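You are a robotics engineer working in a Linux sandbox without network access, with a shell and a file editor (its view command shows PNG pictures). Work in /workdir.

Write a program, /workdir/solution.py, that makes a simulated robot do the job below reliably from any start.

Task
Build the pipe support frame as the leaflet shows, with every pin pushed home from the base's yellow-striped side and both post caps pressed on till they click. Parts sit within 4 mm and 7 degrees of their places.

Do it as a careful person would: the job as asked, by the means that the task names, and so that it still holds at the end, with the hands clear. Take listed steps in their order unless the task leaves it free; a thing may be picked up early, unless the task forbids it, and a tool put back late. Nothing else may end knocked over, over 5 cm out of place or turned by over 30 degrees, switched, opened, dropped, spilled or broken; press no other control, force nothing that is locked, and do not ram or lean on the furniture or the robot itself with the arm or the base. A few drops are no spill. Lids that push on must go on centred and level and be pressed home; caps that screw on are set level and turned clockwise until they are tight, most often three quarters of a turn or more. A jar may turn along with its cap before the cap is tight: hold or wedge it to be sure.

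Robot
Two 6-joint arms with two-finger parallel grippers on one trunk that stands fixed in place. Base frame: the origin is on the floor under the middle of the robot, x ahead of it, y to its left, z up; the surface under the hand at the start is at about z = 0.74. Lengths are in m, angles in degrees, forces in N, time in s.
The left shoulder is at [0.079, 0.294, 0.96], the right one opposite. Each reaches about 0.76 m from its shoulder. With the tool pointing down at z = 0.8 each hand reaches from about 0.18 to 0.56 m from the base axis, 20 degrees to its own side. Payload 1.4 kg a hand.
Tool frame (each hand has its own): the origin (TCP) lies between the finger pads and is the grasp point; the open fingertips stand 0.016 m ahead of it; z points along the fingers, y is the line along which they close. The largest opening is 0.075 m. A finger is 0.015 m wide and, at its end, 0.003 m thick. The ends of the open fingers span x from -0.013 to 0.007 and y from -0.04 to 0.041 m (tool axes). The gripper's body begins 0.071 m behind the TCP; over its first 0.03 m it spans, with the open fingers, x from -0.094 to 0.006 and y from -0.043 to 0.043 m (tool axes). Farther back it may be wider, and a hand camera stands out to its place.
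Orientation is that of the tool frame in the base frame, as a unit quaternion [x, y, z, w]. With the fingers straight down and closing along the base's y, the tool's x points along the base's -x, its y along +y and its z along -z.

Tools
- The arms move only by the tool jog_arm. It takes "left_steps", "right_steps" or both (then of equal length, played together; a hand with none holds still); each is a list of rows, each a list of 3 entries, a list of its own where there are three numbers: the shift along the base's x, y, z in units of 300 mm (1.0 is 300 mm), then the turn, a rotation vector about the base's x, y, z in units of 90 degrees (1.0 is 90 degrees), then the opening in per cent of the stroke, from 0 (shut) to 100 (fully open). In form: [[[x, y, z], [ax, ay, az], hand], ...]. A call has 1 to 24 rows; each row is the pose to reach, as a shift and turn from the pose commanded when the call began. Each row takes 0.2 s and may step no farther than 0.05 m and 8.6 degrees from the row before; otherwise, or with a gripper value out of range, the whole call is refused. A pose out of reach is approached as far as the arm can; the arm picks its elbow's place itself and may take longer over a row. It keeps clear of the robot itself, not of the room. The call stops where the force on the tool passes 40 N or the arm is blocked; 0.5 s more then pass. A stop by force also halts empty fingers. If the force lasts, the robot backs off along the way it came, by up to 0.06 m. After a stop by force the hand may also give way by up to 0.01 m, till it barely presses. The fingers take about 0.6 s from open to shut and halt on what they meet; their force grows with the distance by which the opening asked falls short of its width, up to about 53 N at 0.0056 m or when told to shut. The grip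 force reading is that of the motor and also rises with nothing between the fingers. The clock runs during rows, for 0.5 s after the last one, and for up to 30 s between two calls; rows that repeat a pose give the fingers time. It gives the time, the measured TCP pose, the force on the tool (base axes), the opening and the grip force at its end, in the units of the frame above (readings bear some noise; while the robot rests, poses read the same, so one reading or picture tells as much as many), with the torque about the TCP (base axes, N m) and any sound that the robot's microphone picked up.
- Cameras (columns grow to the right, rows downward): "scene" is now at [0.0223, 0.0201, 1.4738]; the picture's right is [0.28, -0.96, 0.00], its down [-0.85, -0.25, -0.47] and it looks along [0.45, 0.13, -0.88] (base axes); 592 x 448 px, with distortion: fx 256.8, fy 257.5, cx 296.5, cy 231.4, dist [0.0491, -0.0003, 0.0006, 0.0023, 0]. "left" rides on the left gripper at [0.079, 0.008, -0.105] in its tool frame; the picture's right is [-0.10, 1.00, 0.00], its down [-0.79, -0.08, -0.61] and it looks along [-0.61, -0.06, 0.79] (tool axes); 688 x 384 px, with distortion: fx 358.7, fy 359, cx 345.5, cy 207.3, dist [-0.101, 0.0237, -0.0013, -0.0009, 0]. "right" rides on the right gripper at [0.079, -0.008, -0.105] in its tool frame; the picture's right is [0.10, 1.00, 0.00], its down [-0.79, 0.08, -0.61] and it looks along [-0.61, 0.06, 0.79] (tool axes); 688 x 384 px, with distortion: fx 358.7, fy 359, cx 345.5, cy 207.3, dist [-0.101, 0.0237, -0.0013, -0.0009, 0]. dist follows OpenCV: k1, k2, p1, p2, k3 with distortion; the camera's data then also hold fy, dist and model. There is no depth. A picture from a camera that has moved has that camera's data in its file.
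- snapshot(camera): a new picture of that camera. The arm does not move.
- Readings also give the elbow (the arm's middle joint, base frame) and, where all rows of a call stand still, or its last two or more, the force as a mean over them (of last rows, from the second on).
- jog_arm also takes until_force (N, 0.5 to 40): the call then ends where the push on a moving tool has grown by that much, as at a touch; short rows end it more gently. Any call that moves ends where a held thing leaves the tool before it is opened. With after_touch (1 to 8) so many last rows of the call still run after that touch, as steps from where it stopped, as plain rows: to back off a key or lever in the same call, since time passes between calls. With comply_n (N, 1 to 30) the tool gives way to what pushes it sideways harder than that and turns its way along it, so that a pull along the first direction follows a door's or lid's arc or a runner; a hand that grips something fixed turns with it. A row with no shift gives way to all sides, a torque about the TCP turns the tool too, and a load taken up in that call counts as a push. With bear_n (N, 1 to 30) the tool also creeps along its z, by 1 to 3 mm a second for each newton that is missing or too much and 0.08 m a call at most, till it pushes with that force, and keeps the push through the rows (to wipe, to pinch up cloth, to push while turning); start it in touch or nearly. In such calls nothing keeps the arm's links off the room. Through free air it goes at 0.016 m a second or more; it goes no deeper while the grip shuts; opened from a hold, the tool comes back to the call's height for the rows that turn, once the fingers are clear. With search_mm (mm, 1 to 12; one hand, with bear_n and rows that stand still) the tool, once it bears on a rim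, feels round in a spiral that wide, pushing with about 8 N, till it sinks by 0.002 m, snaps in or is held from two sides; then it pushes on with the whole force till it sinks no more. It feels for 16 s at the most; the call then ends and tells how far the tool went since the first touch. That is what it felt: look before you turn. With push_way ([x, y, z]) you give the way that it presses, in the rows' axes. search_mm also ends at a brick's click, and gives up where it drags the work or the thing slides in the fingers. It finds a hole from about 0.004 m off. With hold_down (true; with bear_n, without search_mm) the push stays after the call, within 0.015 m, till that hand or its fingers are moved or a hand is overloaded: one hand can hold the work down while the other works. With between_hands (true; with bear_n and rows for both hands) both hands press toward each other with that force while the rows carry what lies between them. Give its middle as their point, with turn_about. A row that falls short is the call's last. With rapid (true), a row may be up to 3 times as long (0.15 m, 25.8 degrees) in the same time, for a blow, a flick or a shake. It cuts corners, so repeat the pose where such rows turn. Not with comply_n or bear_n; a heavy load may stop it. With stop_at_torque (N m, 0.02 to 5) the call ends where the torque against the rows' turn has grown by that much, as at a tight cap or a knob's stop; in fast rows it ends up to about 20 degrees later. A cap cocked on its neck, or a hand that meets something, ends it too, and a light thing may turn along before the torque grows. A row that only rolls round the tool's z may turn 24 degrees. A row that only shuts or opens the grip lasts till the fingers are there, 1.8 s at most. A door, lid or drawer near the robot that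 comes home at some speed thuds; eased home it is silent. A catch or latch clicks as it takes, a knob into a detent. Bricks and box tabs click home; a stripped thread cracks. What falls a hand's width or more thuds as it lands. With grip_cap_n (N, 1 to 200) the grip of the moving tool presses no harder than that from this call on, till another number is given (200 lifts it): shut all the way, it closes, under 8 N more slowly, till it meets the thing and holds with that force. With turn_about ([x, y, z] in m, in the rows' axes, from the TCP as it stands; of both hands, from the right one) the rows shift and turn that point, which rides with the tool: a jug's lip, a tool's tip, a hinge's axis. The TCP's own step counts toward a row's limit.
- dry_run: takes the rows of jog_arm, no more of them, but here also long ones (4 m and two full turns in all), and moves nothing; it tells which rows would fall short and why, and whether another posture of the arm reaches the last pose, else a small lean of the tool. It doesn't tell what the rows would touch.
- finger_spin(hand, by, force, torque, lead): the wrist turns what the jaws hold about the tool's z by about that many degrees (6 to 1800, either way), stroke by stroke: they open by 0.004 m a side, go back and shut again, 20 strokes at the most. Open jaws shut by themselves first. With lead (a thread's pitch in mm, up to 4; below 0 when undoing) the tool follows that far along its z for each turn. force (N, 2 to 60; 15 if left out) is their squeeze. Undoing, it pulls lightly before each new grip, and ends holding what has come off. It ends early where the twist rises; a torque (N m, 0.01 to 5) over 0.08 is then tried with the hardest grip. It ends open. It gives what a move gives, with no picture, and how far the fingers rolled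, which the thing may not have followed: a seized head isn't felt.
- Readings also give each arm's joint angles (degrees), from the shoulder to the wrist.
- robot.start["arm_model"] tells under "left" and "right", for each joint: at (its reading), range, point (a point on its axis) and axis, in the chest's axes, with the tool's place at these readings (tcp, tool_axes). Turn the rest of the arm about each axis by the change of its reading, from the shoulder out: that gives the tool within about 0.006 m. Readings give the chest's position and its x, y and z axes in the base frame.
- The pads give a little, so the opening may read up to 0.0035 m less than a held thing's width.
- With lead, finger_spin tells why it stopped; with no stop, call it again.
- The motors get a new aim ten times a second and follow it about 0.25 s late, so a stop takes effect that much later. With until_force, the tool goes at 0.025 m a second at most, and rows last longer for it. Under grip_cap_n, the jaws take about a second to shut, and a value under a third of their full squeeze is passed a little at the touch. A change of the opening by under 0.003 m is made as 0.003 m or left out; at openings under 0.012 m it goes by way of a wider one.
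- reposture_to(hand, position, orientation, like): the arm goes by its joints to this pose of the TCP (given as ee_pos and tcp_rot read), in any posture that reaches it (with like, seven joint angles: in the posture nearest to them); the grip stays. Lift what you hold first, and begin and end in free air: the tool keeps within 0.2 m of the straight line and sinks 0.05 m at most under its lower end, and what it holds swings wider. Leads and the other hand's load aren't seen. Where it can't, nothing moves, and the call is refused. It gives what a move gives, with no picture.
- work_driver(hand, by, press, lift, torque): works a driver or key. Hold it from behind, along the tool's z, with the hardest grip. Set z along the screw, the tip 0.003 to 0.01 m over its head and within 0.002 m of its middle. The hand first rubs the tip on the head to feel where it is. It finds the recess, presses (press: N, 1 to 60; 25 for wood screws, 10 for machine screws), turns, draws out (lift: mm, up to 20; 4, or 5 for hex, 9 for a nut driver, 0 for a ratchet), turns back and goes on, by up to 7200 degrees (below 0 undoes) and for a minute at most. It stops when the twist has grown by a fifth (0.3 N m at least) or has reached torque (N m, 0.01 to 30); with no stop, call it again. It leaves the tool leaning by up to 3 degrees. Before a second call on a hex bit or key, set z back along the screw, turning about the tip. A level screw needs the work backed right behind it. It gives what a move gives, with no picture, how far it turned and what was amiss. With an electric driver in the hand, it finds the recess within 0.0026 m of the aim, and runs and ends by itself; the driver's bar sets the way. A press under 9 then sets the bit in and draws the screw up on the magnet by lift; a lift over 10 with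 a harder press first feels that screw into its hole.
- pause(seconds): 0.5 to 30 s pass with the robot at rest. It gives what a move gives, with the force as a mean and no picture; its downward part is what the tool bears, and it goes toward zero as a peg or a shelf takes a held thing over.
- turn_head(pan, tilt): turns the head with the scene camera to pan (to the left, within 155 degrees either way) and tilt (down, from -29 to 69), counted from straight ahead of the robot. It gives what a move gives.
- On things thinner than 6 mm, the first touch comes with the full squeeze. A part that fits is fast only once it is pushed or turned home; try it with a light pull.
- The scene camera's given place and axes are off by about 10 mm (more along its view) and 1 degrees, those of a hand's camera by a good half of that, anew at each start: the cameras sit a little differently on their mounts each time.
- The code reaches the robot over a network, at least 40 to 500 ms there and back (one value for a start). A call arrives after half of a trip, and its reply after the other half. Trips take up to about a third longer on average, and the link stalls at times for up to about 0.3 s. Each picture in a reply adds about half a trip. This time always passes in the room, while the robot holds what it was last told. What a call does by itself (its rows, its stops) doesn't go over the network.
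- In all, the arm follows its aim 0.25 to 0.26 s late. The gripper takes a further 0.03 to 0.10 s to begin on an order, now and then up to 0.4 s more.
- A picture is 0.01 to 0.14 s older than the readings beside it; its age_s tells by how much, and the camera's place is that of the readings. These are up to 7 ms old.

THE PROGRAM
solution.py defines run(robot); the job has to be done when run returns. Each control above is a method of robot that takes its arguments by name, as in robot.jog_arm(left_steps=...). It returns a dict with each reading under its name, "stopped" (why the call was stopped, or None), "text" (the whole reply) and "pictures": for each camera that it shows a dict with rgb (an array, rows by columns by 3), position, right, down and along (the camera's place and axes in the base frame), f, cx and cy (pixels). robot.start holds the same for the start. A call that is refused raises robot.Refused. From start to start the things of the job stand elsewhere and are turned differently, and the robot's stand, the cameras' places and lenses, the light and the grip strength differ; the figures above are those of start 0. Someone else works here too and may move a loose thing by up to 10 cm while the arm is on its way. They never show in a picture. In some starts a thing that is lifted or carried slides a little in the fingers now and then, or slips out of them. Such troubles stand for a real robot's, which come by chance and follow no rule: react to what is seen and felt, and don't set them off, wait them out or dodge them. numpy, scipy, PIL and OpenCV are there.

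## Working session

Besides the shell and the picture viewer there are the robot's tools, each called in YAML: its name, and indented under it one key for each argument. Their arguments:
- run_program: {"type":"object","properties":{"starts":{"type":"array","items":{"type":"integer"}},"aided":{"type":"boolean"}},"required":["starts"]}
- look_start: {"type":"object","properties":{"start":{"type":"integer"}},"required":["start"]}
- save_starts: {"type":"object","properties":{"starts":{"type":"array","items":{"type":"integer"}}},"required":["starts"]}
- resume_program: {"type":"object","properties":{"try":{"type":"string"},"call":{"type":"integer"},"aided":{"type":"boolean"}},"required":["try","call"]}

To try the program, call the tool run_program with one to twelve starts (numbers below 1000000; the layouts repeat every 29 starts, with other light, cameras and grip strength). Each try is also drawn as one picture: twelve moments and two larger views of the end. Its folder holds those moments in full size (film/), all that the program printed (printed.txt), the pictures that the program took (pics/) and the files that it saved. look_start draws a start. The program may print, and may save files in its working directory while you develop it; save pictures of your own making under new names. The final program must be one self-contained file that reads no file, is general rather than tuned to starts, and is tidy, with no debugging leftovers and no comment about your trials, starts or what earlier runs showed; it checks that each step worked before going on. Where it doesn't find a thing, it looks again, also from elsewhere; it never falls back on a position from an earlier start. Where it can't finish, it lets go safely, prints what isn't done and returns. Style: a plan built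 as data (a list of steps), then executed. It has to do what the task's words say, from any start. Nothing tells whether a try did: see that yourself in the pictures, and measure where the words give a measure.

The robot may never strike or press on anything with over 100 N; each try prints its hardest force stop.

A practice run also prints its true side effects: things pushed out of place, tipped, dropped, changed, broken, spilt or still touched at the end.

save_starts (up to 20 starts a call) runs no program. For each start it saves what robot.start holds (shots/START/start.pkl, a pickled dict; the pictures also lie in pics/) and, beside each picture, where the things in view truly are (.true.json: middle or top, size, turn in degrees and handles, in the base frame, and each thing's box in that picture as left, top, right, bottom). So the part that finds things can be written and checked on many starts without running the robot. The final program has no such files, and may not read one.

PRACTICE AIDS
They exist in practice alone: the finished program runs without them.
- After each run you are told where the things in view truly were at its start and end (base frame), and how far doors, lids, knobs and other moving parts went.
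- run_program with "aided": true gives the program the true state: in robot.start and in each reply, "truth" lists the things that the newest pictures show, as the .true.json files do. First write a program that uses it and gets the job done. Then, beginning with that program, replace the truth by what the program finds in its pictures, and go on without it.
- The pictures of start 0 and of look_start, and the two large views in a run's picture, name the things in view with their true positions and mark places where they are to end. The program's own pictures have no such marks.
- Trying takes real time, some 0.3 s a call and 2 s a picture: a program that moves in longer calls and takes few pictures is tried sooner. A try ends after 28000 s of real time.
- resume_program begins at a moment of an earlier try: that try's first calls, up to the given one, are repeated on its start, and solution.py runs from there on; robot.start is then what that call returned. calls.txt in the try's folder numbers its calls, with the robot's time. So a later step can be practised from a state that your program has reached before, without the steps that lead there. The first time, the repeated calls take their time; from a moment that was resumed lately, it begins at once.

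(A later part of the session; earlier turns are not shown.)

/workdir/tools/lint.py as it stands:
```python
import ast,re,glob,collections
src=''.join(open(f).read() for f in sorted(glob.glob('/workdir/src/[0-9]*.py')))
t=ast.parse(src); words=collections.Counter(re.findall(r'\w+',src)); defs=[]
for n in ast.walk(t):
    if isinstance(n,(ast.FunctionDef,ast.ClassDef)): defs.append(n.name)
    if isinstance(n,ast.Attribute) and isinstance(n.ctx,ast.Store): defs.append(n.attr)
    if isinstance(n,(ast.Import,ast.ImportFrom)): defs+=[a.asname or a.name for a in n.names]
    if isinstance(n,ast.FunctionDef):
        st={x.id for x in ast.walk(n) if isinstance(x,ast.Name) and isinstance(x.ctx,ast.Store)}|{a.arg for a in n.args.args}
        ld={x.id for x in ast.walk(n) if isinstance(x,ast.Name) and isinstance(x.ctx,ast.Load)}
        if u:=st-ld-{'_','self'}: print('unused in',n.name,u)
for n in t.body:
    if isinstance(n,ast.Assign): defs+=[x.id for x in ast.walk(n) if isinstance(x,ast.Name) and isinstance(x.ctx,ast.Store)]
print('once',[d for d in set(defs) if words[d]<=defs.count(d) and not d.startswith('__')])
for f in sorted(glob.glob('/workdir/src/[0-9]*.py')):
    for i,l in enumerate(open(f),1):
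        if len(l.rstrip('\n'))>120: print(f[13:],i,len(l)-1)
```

run_program:
  starts: [479,480,481,482,483,484,485,486,487,488,489,490]

```text
start 479: the program ran to its end; ended at 1805 s after 1318 calls; force stops 0; side effects: none; picture: runs/061_start479/film.png
truly, at the start (base frame, m): frame base middle [0.379, -0.108, 0.768], turned -92.0 degrees; frame post middle [0.379, 0.313, 0.761], turned 61.0 degrees; frame pin middle [0.306, 0.282, 0.758], turned -93.0 degrees; frame pin middle [0.338, 0.23, 0.763], turned -90.0 degrees; frame pin middle [0.338, 0.178, 0.763], turned -90.0 degrees; frame crossbar middle [0.213, 0.248, 0.755], turned -79.0 degrees; pipe cradle middle [0.627, 0.232, 0.755], turned 138.0 degrees; frame post middle [0.631, -0.363, 0.835], turned 179.0 degrees; frame pin middle [0.338, -0.318, 0.763], turned -90.0 degrees; frame pin middle [0.338, -0.37, 0.763], turned -90.0 degrees; frame pin middle [0.338, -0.422, 0.763], turned -90.0 degrees; frame crossbar middle [0.229, -0.254, 0.755], turned -88.0 degrees; pipe cradle middle [0.234, -0.494, 0.755], turned -105.0 degrees; post cap middle [0.587, 0.358, 0.751], turned -99.0 degrees; post cap middle [0.481, -0.48, 0.751], turned 150.0 degrees; leaflet middle [0.672, -0.07, 0.873], turned -89.0 degrees
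truly, at the end (base frame, m): frame base middle [0.442, -0.1, 0.768], turned -82.0 degrees; frame post middle [0.457, -0.199, 0.847], turned 98.0 degrees; frame pin middle [0.45, -0.2, 0.886], turned -81.0 degrees; frame pin middle [0.42, -0.002, 0.816], turned -83.0 degrees; frame pin middle [0.415, -0.003, 0.782], turned -84.0 degrees; frame crossbar middle [0.443, -0.101, 0.906], turned -81.0 degrees; pipe cradle middle [0.444, -0.101, 0.924], turned 99.0 degrees; frame post middle [0.427, -0.001, 0.847], turned -171.0 degrees; frame pin middle [0.445, -0.2, 0.782], turned -79.0 degrees; frame pin middle [0.449, -0.2, 0.816], turned -81.0 degrees; frame pin middle [0.42, -0.002, 0.886], turned -83.0 degrees; frame crossbar middle [0.443, -0.1, 0.836], turned 98.0 degrees; pipe cradle middle [0.444, -0.099, 0.854], turned -81.0 degrees; post cap middle [0.457, -0.199, 0.945], turned -82.0 degrees; post cap middle [0.427, -0.001, 0.945], turned 9.0 degrees; lock bolt middle [0.262, 0.494, 0.772], turned -90.0 degrees
[377] pin at 30 left post: the left hand can't reach
[1318] The frame is built.
cpu 188 calls 1318

start 480: the program ran to its end; ended at 1488 s after 1012 calls; force stops 0; side effects: none; picture: runs/061_start480/film.png
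truly, at the start (base frame, m): frame base middle [0.458, -0.008, 0.768], turned 88.0 degrees; frame post middle [0.348, 0.062, 0.835], turned -59.0 degrees; frame pin middle [0.388, 0.282, 0.763], turned -90.0 degrees; frame pin middle [0.388, 0.23, 0.763], turned -90.0 degrees; frame pin middle [0.388, 0.178, 0.763], turned -90.0 degrees; frame crossbar middle [0.243, 0.246, 0.755], turned -89.0 degrees; pipe cradle middle [0.632, 0.259, 0.755], turned -107.0 degrees; frame post middle [0.627, -0.357, 0.835], turned -45.0 degrees; frame pin middle [0.388, -0.318, 0.763], turned -90.0 degrees; frame pin middle [0.388, -0.37, 0.763], turned -90.0 degrees; frame pin middle [0.388, -0.422, 0.763], turned -90.0 degrees; frame crossbar middle [0.336, -0.137, 0.755], turned 79.0 degrees; pipe cradle middle [0.586, -0.422, 0.755], turned -66.0 degrees; post cap middle [0.545, 0.332, 0.751], turned 132.0 degrees; post cap middle [0.488, -0.394, 0.751], turned -140.0 degrees; lock bolt middle [0.312, 0.494, 0.772], turned -90.0 degrees
truly, at the end (base frame, m): frame base middle [0.453, -0.098, 0.768], turned -81.0 degrees; frame post middle [0.437, 0.001, 0.847], turned 9.0 degrees; frame pin middle [0.43, -0.001, 0.886], turned -82.0 degrees; frame pin middle [0.425, -0.002, 0.782], turned -83.0 degrees; frame pin middle [0.429, 0.0, 0.816], turned -81.0 degrees; frame crossbar middle [0.453, -0.099, 0.906], turned -81.0 degrees; pipe cradle middle [0.454, -0.098, 0.924], turned -80.0 degrees; frame post middle [0.469, -0.197, 0.847], turned 9.0 degrees; frame pin middle [0.456, -0.199, 0.782], turned -73.0 degrees; frame pin middle [0.462, -0.199, 0.816], turned -79.0 degrees; frame pin middle [0.461, -0.198, 0.886], turned -81.0 degrees; frame crossbar middle [0.453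, -0.098, 0.836], turned 99.0 degrees; pipe cradle middle [0.454, -0.098, 0.854], turned -81.0 degrees; post cap middle [0.437, 0.001, 0.945], turned 9.0 degrees; post cap middle [0.469, -0.197, 0.945], turned -171.0 degrees; lock bolt middle [0.312, 0.494, 0.772], turned -90.0 degrees
[1012] The frame is built.
cpu 130 calls 1012

start 481: the program ran to its end; ended at 1447 s after 1043 calls; force stops 0; side effects: none; picture: runs/061_start481/film.png
truly, at the start (base frame, m): frame base middle [0.478, 0.084, 0.768], turned -86.0 degrees; frame post middle [0.379, 0.124, 0.835], turned -180.0 degrees; frame pin middle [0.338, 0.432, 0.763], turned -90.0 degrees; frame pin middle [0.338, 0.38, 0.763], turned -90.0 degrees; frame pin middle [0.338, 0.328, 0.763], turned -90.0 degrees; frame crossbar middle [0.214, 0.409, 0.755], turned -91.0 degrees; pipe cradle middle [0.492, 0.436, 0.755], turned 40.0 degrees; frame post middle [0.589, -0.202, 0.835], turned 46.0 degrees; frame pin middle [0.338, -0.168, 0.763], turned -90.0 degrees; frame pin middle [0.338, -0.22, 0.763], turned -90.0 degrees; frame pin middle [0.338, -0.272, 0.763], turned -90.0 degrees; frame crossbar middle [0.232, -0.179, 0.755], turned -84.0 degrees; pipe cradle middle [0.228, -0.344, 0.755], turned 11.0 degrees; post cap middle [0.535, 0.517, 0.751], turned -169.0 degrees; post cap middle [0.267, 0.004, 0.751], turned -116.0 degrees; leaflet middle [0.683, 0.129, 0.873], turned -97.0 degrees
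truly, at the end (base frame, m): frame base middle [0.451, 0.106, 0.768], turned -98.0 degrees; frame post middle [0.465, 0.205, 0.847], turned -8.0 degrees; frame pin middle [0.429, 0.008, 0.886], turned -99.0 degrees; frame pin middle [0.458, 0.205, 0.886], turned -98.0 degrees; frame pin middle [0.458, 0.206, 0.816], turned -97.0 degrees; frame crossbar middle [0.451, 0.106, 0.906], turned -98.0 degrees; pipe cradle middle [0.451, 0.106, 0.854], turned 82.0 degrees; frame post middle [0.437, 0.007, 0.847], turned -8.0 degrees; frame pin middle [0.423, 0.008, 0.781], turned -90.0 degrees; frame pin middle [0.429, 0.007, 0.816], turned -98.0 degrees; frame pin middle [0.453, 0.207, 0.782], turned -97.0 degrees; frame crossbar middle [0.451, 0.105, 0.836], turned 82.0 degrees; pipe cradle middle [0.452, 0.106, 0.924], turned 82.0 degrees; post cap middle [0.437, 0.007, 0.945], turned -8.0 degrees; post cap middle [0.465, 0.205, 0.945], turned -8.0 degrees; lock bolt middle [0.262, 0.644, 0.772], turned -90.0 degrees
[1043] The frame is built.
cpu 153 calls 1043

start 482: the program ran to its end; ended at 1587 s after 1182 calls; force stops 0; side effects: none; picture: runs/061_start482/film.png
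truly, at the start (base frame, m): frame base middle [0.57, -0.013, 0.768], turned -92.0 degrees; frame post middle [0.701, 0.305, 0.835], turned 107.0 degrees; frame pin middle [0.438, 0.332, 0.763], turned -90.0 degrees; frame pin middle [0.438, 0.28, 0.763], turned -90.0 degrees; frame pin middle [0.438, 0.228, 0.763], turned -90.0 degrees; frame crossbar middle [0.327, 0.337, 0.755], turned 86.0 degrees; pipe cradle middle [0.415, 0.053, 0.755], turned -148.0 degrees; frame post middle [0.424, -0.146, 0.835], turned 77.0 degrees; frame pin middle [0.438, -0.268, 0.763], turned -90.0 degrees; frame pin middle [0.438, -0.32, 0.763], turned -90.0 degrees; frame pin middle [0.438, -0.372, 0.763], turned -90.0 degrees; frame crossbar middle [0.343, -0.27, 0.755], turned -94.0 degrees; pipe cradle middle [0.626, -0.346, 0.755], turned -81.0 degrees; post cap middle [0.43, 0.425, 0.751], turned -108.0 degrees; post cap middle [0.703, -0.345, 0.751], turned -6.0 degrees
truly, at the end (base frame, m): frame base middle [0.45, -0.049, 0.768], turned -83.0 degrees; frame post middle [0.463, -0.148, 0.847], turned 7.0 degrees; frame pin middle [0.455, -0.149, 0.886], turned -82.0 degrees; frame pin middle [0.43, 0.05, 0.886], turned -83.0 degrees; frame pin middle [0.455, -0.149, 0.816], turned -81.0 degrees; frame crossbar middle [0.451, -0.048, 0.906], turned -83.0 degrees; pipe cradle middle [0.452, -0.05, 0.854], turned 97.0 degrees; frame post middle [0.438, 0.051, 0.847], turned 97.0 degrees; frame pin middle [0.425, 0.049, 0.782], turned -81.0 degrees; frame pin middle [0.429, 0.049, 0.816], turned -81.0 degrees; frame pin middle [0.451, -0.15, 0.782], turned -80.0 degrees; frame crossbar middle [0.451, -0.049, 0.836], turned 97.0 degrees; pipe cradle middle [0.452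, -0.048, 0.924], turned -83.0 degrees; post cap middle [0.438, 0.051, 0.945], turned -173.0 degrees; post cap middle [0.463, -0.148, 0.945], turned 7.0 degrees; lock bolt middle [0.362, 0.544, 0.772], turned -90.0 degrees
[1182] The frame is built.
cpu 139 calls 1182

start 483: the program ran to its end; ended at 1695 s after 1035 calls; force stops 0; side effects: none; picture: runs/061_start483/film.png
truly, at the start (base frame, m): frame base middle [0.438, 0.024, 0.768], turned -89.0 degrees; frame post middle [0.533, 0.143, 0.835], turned -18.0 degrees; frame pin middle [0.388, 0.382, 0.763], turned -90.0 degrees; frame pin middle [0.388, 0.33, 0.763], turned -90.0 degrees; frame pin middle [0.388, 0.278, 0.763], turned -90.0 degrees; frame crossbar middle [0.254, 0.23, 0.755], turned -89.0 degrees; pipe cradle middle [0.324, 0.111, 0.755], turned 180.0 degrees; frame post middle [0.324, -0.104, 0.835], turned 124.0 degrees; frame pin middle [0.388, -0.218, 0.763], turned -90.0 degrees; frame pin middle [0.388, -0.27, 0.763], turned -90.0 degrees; frame pin middle [0.388, -0.322, 0.763], turned -90.0 degrees; frame crossbar middle [0.265, -0.267, 0.755], turned -79.0 degrees; pipe cradle middle [0.475, -0.351, 0.755], turned 77.0 degrees; post cap middle [0.358, 0.209, 0.751], turned -127.0 degrees; post cap middle [0.586, -0.343, 0.751], turned 14.0 degrees
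truly, at the end (base frame, m): frame base middle [0.445, 0.059, 0.768], turned -97.0 degrees; frame post middle [0.457, 0.158, 0.847], turned -7.0 degrees; frame pin middle [0.425, -0.039, 0.816], turned -96.0 degrees; frame pin middle [0.444, 0.159, 0.781], turned -99.0 degrees; frame pin middle [0.42, -0.039, 0.782], turned -100.0 degrees; frame crossbar middle [0.445, 0.059, 0.836], turned 83.0 degrees; pipe cradle middle [0.446, 0.059, 0.854], turned -97.0 degrees; frame post middle [0.432, -0.04, 0.847], turned 83.0 degrees; frame pin middle [0.45, 0.159, 0.816], turned -99.0 degrees; frame pin middle [0.425, -0.039, 0.886], turned -97.0 degrees; frame pin middle [0.45, 0.16, 0.886], turned -97.0 degrees; frame crossbar middle [0.445, 0.058, 0.906], turned -97.0 degrees; pipe cradle middle [0.446, 0.059, 0.924], turned 82.0 degrees; post cap middle [0.457, 0.158, 0.945], turned 83.0 degrees; post cap middle [0.432, -0.04, 0.945], turned -7.0 degrees; lock bolt middle [0.312, 0.594, 0.772], turned -90.0 degrees
[1035] The frame is built.
cpu 131 calls 1035

start 484: the program ran to its end; ended at 1297 s after 969 calls; force stops 0; side effects: none; picture: runs/061_start484/film.png
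truly, at the start (base frame, m): frame base middle [0.371, -0.034, 0.768], turned -100.0 degrees; frame post middle [0.508, 0.334, 0.835], turned -128.0 degrees; frame pin middle [0.338, 0.332, 0.763], turned -90.0 degrees; frame pin middle [0.338, 0.28, 0.763], turned -90.0 degrees; frame pin middle [0.338, 0.228, 0.763], turned -90.0 degrees; frame crossbar middle [0.244, 0.217, 0.755], turned -94.0 degrees; pipe cradle middle [0.429, 0.167, 0.755], turned -123.0 degrees; frame post middle [0.222, -0.143, 0.835], turned 23.0 degrees; frame pin middle [0.338, -0.268, 0.763], turned -90.0 degrees; frame pin middle [0.338, -0.32, 0.763], turned -90.0 degrees; frame pin middle [0.338, -0.372, 0.763], turned -90.0 degrees; frame crossbar middle [0.219, -0.315, 0.755], turned -93.0 degrees; pipe cradle middle [0.513, -0.151, 0.755], turned -62.0 degrees; post cap middle [0.492, 0.079, 0.751], turned 9.0 degrees; post cap middle [0.322, -0.456, 0.751], turned 129.0 degrees; leaflet middle [0.667, 0.004, 0.873], turned -87.0 degrees
truly, at the end (base frame, m): frame base middle [0.443, -0.052, 0.768], turned -82.0 degrees; frame post middle [0.457, -0.151, 0.847], turned 98.0 degrees; frame pin middle [0.417, 0.045, 0.782], turned -91.0 degrees; frame pin middle [0.422, 0.045, 0.886], turned -82.0 degrees; frame pin middle [0.422, 0.045, 0.816], turned -82.0 degrees; frame crossbar middle [0.443, -0.053, 0.906], turned -82.0 degrees; pipe cradle middle [0.443, -0.053, 0.924], turned -82.0 degrees; frame post middle [0.429, 0.047, 0.847], turned 98.0 degrees; frame pin middle [0.45, -0.152, 0.886], turned -84.0 degrees; frame pin middle [0.449, -0.152, 0.816], turned -82.0 degrees; frame pin middle [0.444, -0.153, 0.781], turned -74.0 degrees; frame crossbar middle [0.443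, -0.053, 0.836], turned 98.0 degrees; pipe cradle middle [0.444, -0.053, 0.854], turned 98.0 degrees; post cap middle [0.429, 0.047, 0.945], turned 98.0 degrees; post cap middle [0.457, -0.151, 0.945], turned -172.0 degrees; lock bolt middle [0.262, 0.544, 0.772], turned -90.0 degrees
[969] The frame is built.
cpu 122 calls 969

start 485: the program ran to its end; ended at 1325 s after 973 calls; force stops 0; side effects: none; picture: runs/061_start485/film.png
truly, at the start (base frame, m): frame base middle [0.414, 0.094, 0.768], turned -91.0 degrees; frame post middle [0.415, 0.507, 0.835], turned -59.0 degrees; frame pin middle [0.388, 0.432, 0.763], turned -90.0 degrees; frame pin middle [0.388, 0.38, 0.763], turned -90.0 degrees; frame pin middle [0.388, 0.328, 0.763], turned -90.0 degrees; frame crossbar middle [0.29, 0.387, 0.755], turned -88.0 degrees; pipe cradle middle [0.535, 0.214, 0.755], turned -40.0 degrees; frame post middle [0.275, 0.04, 0.835], turned -105.0 degrees; frame pin middle [0.388, -0.168, 0.763], turned -90.0 degrees; frame pin middle [0.388, -0.22, 0.763], turned -90.0 degrees; frame pin middle [0.388, -0.272, 0.763], turned -90.0 degrees; frame crossbar middle [0.289, -0.245, 0.755], turned -84.0 degrees; pipe cradle middle [0.546, 0.02, 0.755], turned 173.0 degrees; post cap middle [0.569, 0.484, 0.751], turned 7.0 degrees; post cap middle [0.519, -0.34, 0.751], turned 50.0 degrees; leaflet middle [0.741, 0.134, 0.873], turned -85.0 degrees
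truly, at the end (base frame, m): frame base middle [0.443, 0.11, 0.768], turned -97.0 degrees; frame post middle [0.431, 0.011, 0.847], turned -97.0 degrees; frame pin middle [0.423, 0.012, 0.816], turned -97.0 degrees; frame pin middle [0.448, 0.21, 0.816], turned -97.0 degrees; frame pin middle [0.443, 0.211, 0.782], turned -105.0 degrees; frame crossbar middle [0.443, 0.109, 0.836], turned -97.0 degrees; pipe cradle middle [0.443, 0.11, 0.924], turned -97.0 degrees; frame post middle [0.455, 0.209, 0.847], turned -7.0 degrees; frame pin middle [0.418, 0.013, 0.782], turned -99.0 degrees; frame pin middle [0.423, 0.011, 0.886], turned -97.0 degrees; frame pin middle [0.448, 0.211, 0.886], turned -97.0 degrees; frame crossbar middle [0.443, 0.109, 0.906], turned -97.0 degrees; pipe cradle middle [0.444, 0.109, 0.854], turned 83.0 degrees; post cap middle [0.455, 0.209, 0.945], turned -7.0 degrees; post cap middle [0.431, 0.011, 0.945], turned 83.0 degrees; lock bolt middle [0.312, 0.644, 0.772], turned -90.0 degrees
[743] cradle on the upper crossbar: a cradle isn't where it was
[973] The frame is built.
cpu 135 calls 973

start 486: the program ran to its end; ended at 1608 s after 974 calls; force stops 0; side effects: none; picture: runs/061_start486/film.png
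truly, at the start (base frame, m): frame base middle [0.452, -0.044, 0.768], turned 104.0 degrees; frame post middle [0.494, 0.359, 0.835], turned 61.0 degrees; frame pin middle [0.388, 0.332, 0.763], turned -90.0 degrees; frame pin middle [0.388, 0.28, 0.763], turned -90.0 degrees; frame pin middle [0.388, 0.228, 0.763], turned -90.0 degrees; frame crossbar middle [0.245, 0.181, 0.755], turned -93.0 degrees; pipe cradle middle [0.351, 0.149, 0.755], turned 58.0 degrees; frame post middle [0.63, -0.392, 0.835], turned 115.0 degrees; frame pin middle [0.388, -0.268, 0.763], turned -90.0 degrees; frame pin middle [0.388, -0.32, 0.763], turned -90.0 degrees; frame pin middle [0.388, -0.372, 0.763], turned -90.0 degrees; frame crossbar middle [0.286, -0.307, 0.755], turned -80.0 degrees; pipe cradle middle [0.482, -0.35, 0.755], turned 79.0 degrees; post cap middle [0.456, 0.16, 0.751], turned 82.0 degrees; post cap middle [0.578, -0.171, 0.751], turned 86.0 degrees; leaflet middle [0.729, -0.087, 0.873], turned -95.0 degrees
truly, at the end (base frame, m): frame base middle [0.457, -0.047, 0.768], turned -85.0 degrees; frame post middle [0.448, 0.053, 0.847], turned 5.0 degrees; frame pin middle [0.458, -0.148, 0.886], turned -85.0 degrees; frame pin middle [0.441, 0.052, 0.886], turned -86.0 degrees; frame pin middle [0.458, -0.148, 0.816], turned -85.0 degrees; frame crossbar middle [0.457, -0.048, 0.906], turned -85.0 degrees; pipe cradle middle [0.457, -0.048, 0.924], turned 94.0 degrees; frame post middle [0.465, -0.147, 0.847], turned 95.0 degrees; frame pin middle [0.436, 0.052, 0.782], turned -84.0 degrees; frame pin middle [0.453, -0.148, 0.782], turned -78.0 degrees; frame pin middle [0.441, 0.052, 0.816], turned -86.0 degrees; frame crossbar middle [0.457, -0.047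, 0.836], turned 95.0 degrees; pipe cradle middle [0.458, -0.047, 0.854], turned 95.0 degrees; post cap middle [0.448, 0.053, 0.945], turned -175.0 degrees; post cap middle [0.465, -0.147, 0.945], turned 5.0 degrees; lock bolt middle [0.312, 0.544, 0.772], turned -90.0 degrees
[454] lower crossbar: stopped in row 7 (right hand): the held thing left the
[478] lower crossbar: the right hand can't reach
[974] The frame is built.
cpu 133 calls 974

start 487: the program ran to its end; ended at 1317 s after 970 calls; force stops 0; side effects: none; picture: runs/061_start487/film.png
truly, at the start (base frame, m): frame base middle [0.37, 0.008, 0.768], turned -104.0 degrees; frame post middle [0.511, -0.068, 0.835], turned 56.0 degrees; frame pin middle [0.338, 0.332, 0.763], turned -90.0 degrees; frame pin middle [0.338, 0.28, 0.763], turned -90.0 degrees; frame pin middle [0.338, 0.228, 0.763], turned -90.0 degrees; frame crossbar middle [0.216, 0.16, 0.755], turned -96.0 degrees; pipe cradle middle [0.485, 0.349, 0.755], turned 40.0 degrees; frame post middle [0.566, -0.388, 0.835], turned 146.0 degrees; frame pin middle [0.338, -0.268, 0.763], turned -90.0 degrees; frame pin middle [0.338, -0.32, 0.763], turned -90.0 degrees; frame pin middle [0.338, -0.372, 0.763], turned -90.0 degrees; frame crossbar middle [0.213, -0.236, 0.755], turned -93.0 degrees; pipe cradle middle [0.583, -0.307, 0.755], turned -123.0 degrees; post cap middle [0.602, 0.385, 0.751], turned -36.0 degrees; post cap middle [0.381, -0.198, 0.751], turned -83.0 degrees; leaflet middle [0.667, 0.029, 0.873], turned -85.0 degrees
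truly, at the end (base frame, m): frame base middle [0.448, -0.045, 0.768], turned -83.0 degrees; frame post middle [0.435, 0.054, 0.847], turned 97.0 degrees; frame pin middle [0.428, 0.053, 0.816], turned -82.0 degrees; frame pin middle [0.428, 0.053, 0.886], turned -84.0 degrees; frame pin middle [0.423, 0.053, 0.782], turned -90.0 degrees; frame crossbar middle [0.448, -0.045, 0.836], turned -83.0 degrees; pipe cradle middle [0.449, -0.045, 0.924], turned -82.0 degrees; frame post middle [0.461, -0.144, 0.847], turned -172.0 degrees; frame pin middle [0.448, -0.146, 0.781], turned -80.0 degrees; frame pin middle [0.453, -0.145, 0.816], turned -84.0 degrees; frame pin middle [0.453, -0.145, 0.886], turned -82.0 degrees; frame crossbar middle [0.448, -0.045, 0.906], turned 97.0 degrees; pipe cradle middle [0.448, -0.044, 0.854], turned -83.0 degrees; post cap middle [0.435, 0.054, 0.945], turned -173.0 degrees; post cap middle [0.461, -0.144, 0.945], turned -82.0 degrees; lock bolt middle [0.262, 0.544, 0.772], turned -90.0 degrees
[970] The frame is built.
cpu 128 calls 970

start 488: the program ran to its end; ended at 1529 s after 1084 calls; force stops 0; side effects: none; picture: runs/061_start488/film.png
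truly, at the start (base frame, m): frame base middle [0.357, -0.084, 0.768], turned -179.0 degrees; frame post middle [0.593, 0.335, 0.835], turned -33.0 degrees; frame pin middle [0.338, 0.332, 0.763], turned -90.0 degrees; frame pin middle [0.338, 0.28, 0.763], turned -90.0 degrees; frame pin middle [0.338, 0.228, 0.763], turned -90.0 degrees; frame crossbar middle [0.217, 0.193, 0.755], turned -107.0 degrees; pipe cradle middle [0.396, 0.05, 0.755], turned -165.0 degrees; frame post middle [0.392, -0.193, 0.835], turned -19.0 degrees; frame pin middle [0.338, -0.268, 0.763], turned -90.0 degrees; frame pin middle [0.338, -0.32, 0.763], turned -90.0 degrees; frame pin middle [0.338, -0.372, 0.763], turned -90.0 degrees; frame crossbar middle [0.218, -0.311, 0.755], turned -94.0 degrees; pipe cradle middle [0.329, -0.18, 0.755], turned -2.0 degrees; post cap middle [0.359, 0.141, 0.751], turned 177.0 degrees; post cap middle [0.545, -0.431, 0.751], turned 173.0 degrees; leaflet middle [0.642, -0.028, 0.873], turned -95.0 degrees
truly, at the end (base frame, m): frame base middle [0.451, -0.051, 0.768], turned -82.0 degrees; frame post middle [0.437, 0.048, 0.847], turned 8.0 degrees; frame pin middle [0.429, 0.047, 0.886], turned -81.0 degrees; frame pin middle [0.429, 0.048, 0.816], turned -82.0 degrees; frame pin middle [0.425, 0.047, 0.782], turned -91.0 degrees; frame crossbar middle [0.451, -0.051, 0.906], turned -82.0 degrees; pipe cradle middle [0.452, -0.05, 0.854], turned 98.0 degrees; frame post middle [0.465, -0.149, 0.847], turned 8.0 degrees; frame pin middle [0.457, -0.15, 0.816], turned -83.0 degrees; frame pin middle [0.452, -0.151, 0.781], turned -80.0 degrees; frame pin middle [0.458, -0.151, 0.886], turned -82.0 degrees; frame crossbar middle [0.451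, -0.051, 0.836], turned 98.0 degrees; pipe cradle middle [0.452, -0.051, 0.924], turned -82.0 degrees; post cap middle [0.437, 0.048, 0.945], turned 98.0 degrees; post cap middle [0.465, -0.149, 0.945], turned 8.0 degrees; lock bolt middle [0.262, 0.544, 0.772], turned -90.0 degrees
[1084] The frame is built.
cpu 142 calls 1084

start 489: the program ran to its end; ended at 1651 s after 934 calls; force stops 0; side effects: none; picture: runs/061_start489/film.png
truly, at the start (base frame, m): frame base middle [0.414, -0.013, 0.768], turned -98.0 degrees; frame post middle [0.59, 0.273, 0.835], turned -175.0 degrees; frame pin middle [0.338, 0.332, 0.763], turned -90.0 degrees; frame pin middle [0.338, 0.28, 0.763], turned -90.0 degrees; frame pin middle [0.338, 0.228, 0.763], turned -90.0 degrees; frame crossbar middle [0.202, 0.285, 0.755], turned -99.0 degrees; pipe cradle middle [0.228, 0.103, 0.755], turned -54.0 degrees; frame post middle [0.303, 0.059, 0.835], turned 137.0 degrees; frame pin middle [0.338, -0.268, 0.763], turned -90.0 degrees; frame pin middle [0.338, -0.32, 0.763], turned -90.0 degrees; frame pin middle [0.338, -0.372, 0.763], turned -90.0 degrees; frame crossbar middle [0.227, -0.297, 0.755], turned 94.0 degrees; pipe cradle middle [0.423, -0.42, 0.755], turned 97.0 degrees; post cap middle [0.574, 0.334, 0.751], turned -1.0 degrees; post cap middle [0.341, -0.204, 0.751], turned -72.0 degrees; leaflet middle [0.644, -0.098, 0.873], turned -88.0 degrees
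truly, at the end (base frame, m): frame base middle [0.443, -0.051, 0.768], turned -82.0 degrees; frame post middle [0.456, -0.15, 0.847], turned 98.0 degrees; frame pin middle [0.422, 0.047, 0.816], turned -82.0 degrees; frame pin middle [0.417, 0.047, 0.782], turned -91.0 degrees; frame pin middle [0.422, 0.047, 0.886], turned -82.0 degrees; frame crossbar middle [0.443, -0.051, 0.906], turned -83.0 degrees; pipe cradle middle [0.443, -0.051, 0.924], turned -83.0 degrees; frame post middle [0.43, 0.048, 0.847], turned -82.0 degrees; frame pin middle [0.443, -0.151, 0.781], turned -80.0 degrees; frame pin middle [0.448, -0.151, 0.816], turned -81.0 degrees; frame pin middle [0.448, -0.151, 0.886], turned -81.0 degrees; frame crossbar middle [0.443, -0.051, 0.836], turned -82.0 degrees; pipe cradle middle [0.443, -0.051, 0.854], turned 98.0 degrees; post cap middle [0.43, 0.048, 0.945], turned 8.0 degrees; post cap middle [0.456, -0.15, 0.945], turned -82.0 degrees; lock bolt middle [0.262, 0.544, 0.772], turned -90.0 degrees
[934] The frame is built.
cpu 134 calls 934

start 490: the program ran to its end; ended at 1408 s after 1012 calls; force stops 0; side effects: none; picture: runs/061_start490/film.png
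truly, at the start (base frame, m): frame base middle [0.375, 0.03, 0.768], turned -86.0 degrees; frame post middle [0.609, 0.331, 0.835], turned -19.0 degrees; frame pin middle [0.388, 0.382, 0.763], turned -90.0 degrees; frame pin middle [0.388, 0.33, 0.763], turned -90.0 degrees; frame pin middle [0.388, 0.278, 0.763], turned -90.0 degrees; frame crossbar middle [0.279, 0.324, 0.755], turned -93.0 degrees; pipe cradle middle [0.665, 0.334, 0.755], turned -91.0 degrees; frame post middle [0.654, -0.233, 0.835], turned -3.0 degrees; frame pin middle [0.388, -0.218, 0.763], turned -90.0 degrees; frame pin middle [0.388, -0.27, 0.763], turned -90.0 degrees; frame pin middle [0.388, -0.322, 0.763], turned -90.0 degrees; frame crossbar middle [0.276, -0.281, 0.755], turned -100.0 degrees; pipe cradle middle [0.631, -0.291, 0.755], turned 176.0 degrees; post cap middle [0.569, 0.015, 0.751], turned 1.0 degrees; post cap middle [0.554, -0.342, 0.751], turned 34.0 degrees
truly, at the end (base frame, m): frame base middle [0.448, 0.061, 0.768], turned -99.0 degrees; frame post middle [0.464, 0.16, 0.847], turned -9.0 degrees; frame pin middle [0.451, 0.162, 0.782], turned -107.0 degrees; frame pin middle [0.456, 0.161, 0.816], turned -100.0 degrees; frame pin middle [0.42, -0.036, 0.782], turned -101.0 degrees; frame crossbar middle [0.448, 0.062, 0.836], turned -99.0 degrees; pipe cradle middle [0.449, 0.061, 0.924], turned 81.0 degrees; frame post middle [0.432, -0.038, 0.847], turned 81.0 degrees; frame pin middle [0.424, -0.037, 0.886], turned -99.0 degrees; frame pin middle [0.456, 0.161, 0.886], turned -99.0 degrees; frame pin middle [0.425, -0.037, 0.816], turned -100.0 degrees; frame crossbar middle [0.448, 0.061, 0.906], turned -99.0 degrees; pipe cradle middle [0.449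, 0.061, 0.854], turned -99.0 degrees; post cap middle [0.464, 0.16, 0.945], turned -8.0 degrees; post cap middle [0.432, -0.038, 0.945], turned 81.0 degrees; lock bolt middle [0.312, 0.594, 0.772], turned -90.0 degrees
[503] cradle on the lower crossbar: the cradle sits badly in the fingers
[1012] The frame is built.
cpu 140 calls 1012
```

```bash
cd /workdir && diff -rq src /tmp/src_061; cat tools/build.sh; tools/build.sh; tools/py -m py_compile solution.py && echo compiled; tools/py tools/lint.py; wc solution.py; df -h /workdir | tail -1; grep -n "open(\|print(\|truth\|DEV\|debug\|pickle\|imwrite\|TODO" solution.py
```

```text
#!/bin/bash
cat /workdir/src/[0-9]*.py "$@" > /workdir/solution.py
compiled
once []
  3186  19446 161972 solution.py
/dev/vda        252G   20G   62G  24% /
1175:    def reopen(self, opening):
2140:            arm.reopen(STROKE)
2315:        arm.reopen(STROKE if roomy else grips.widths[grasp.hold] + PLAY)
2348:        arm.reopen(STROKE)
2413:        arm.reopen(STROKE)
2501:                arm.reopen(0)
2695:            arm.reopen(STROKE)
2960:            helper.reopen(STROKE)
3044:                arm.reopen(STROKE)
3089:        arm.reopen(pushes.widths[hold])
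3173:            print(f"{step.name}: {why}")
3184:            print("Not done: " + "; ".join(step.name for step in plan[index:]))
3186:    print("The frame is built.")
```

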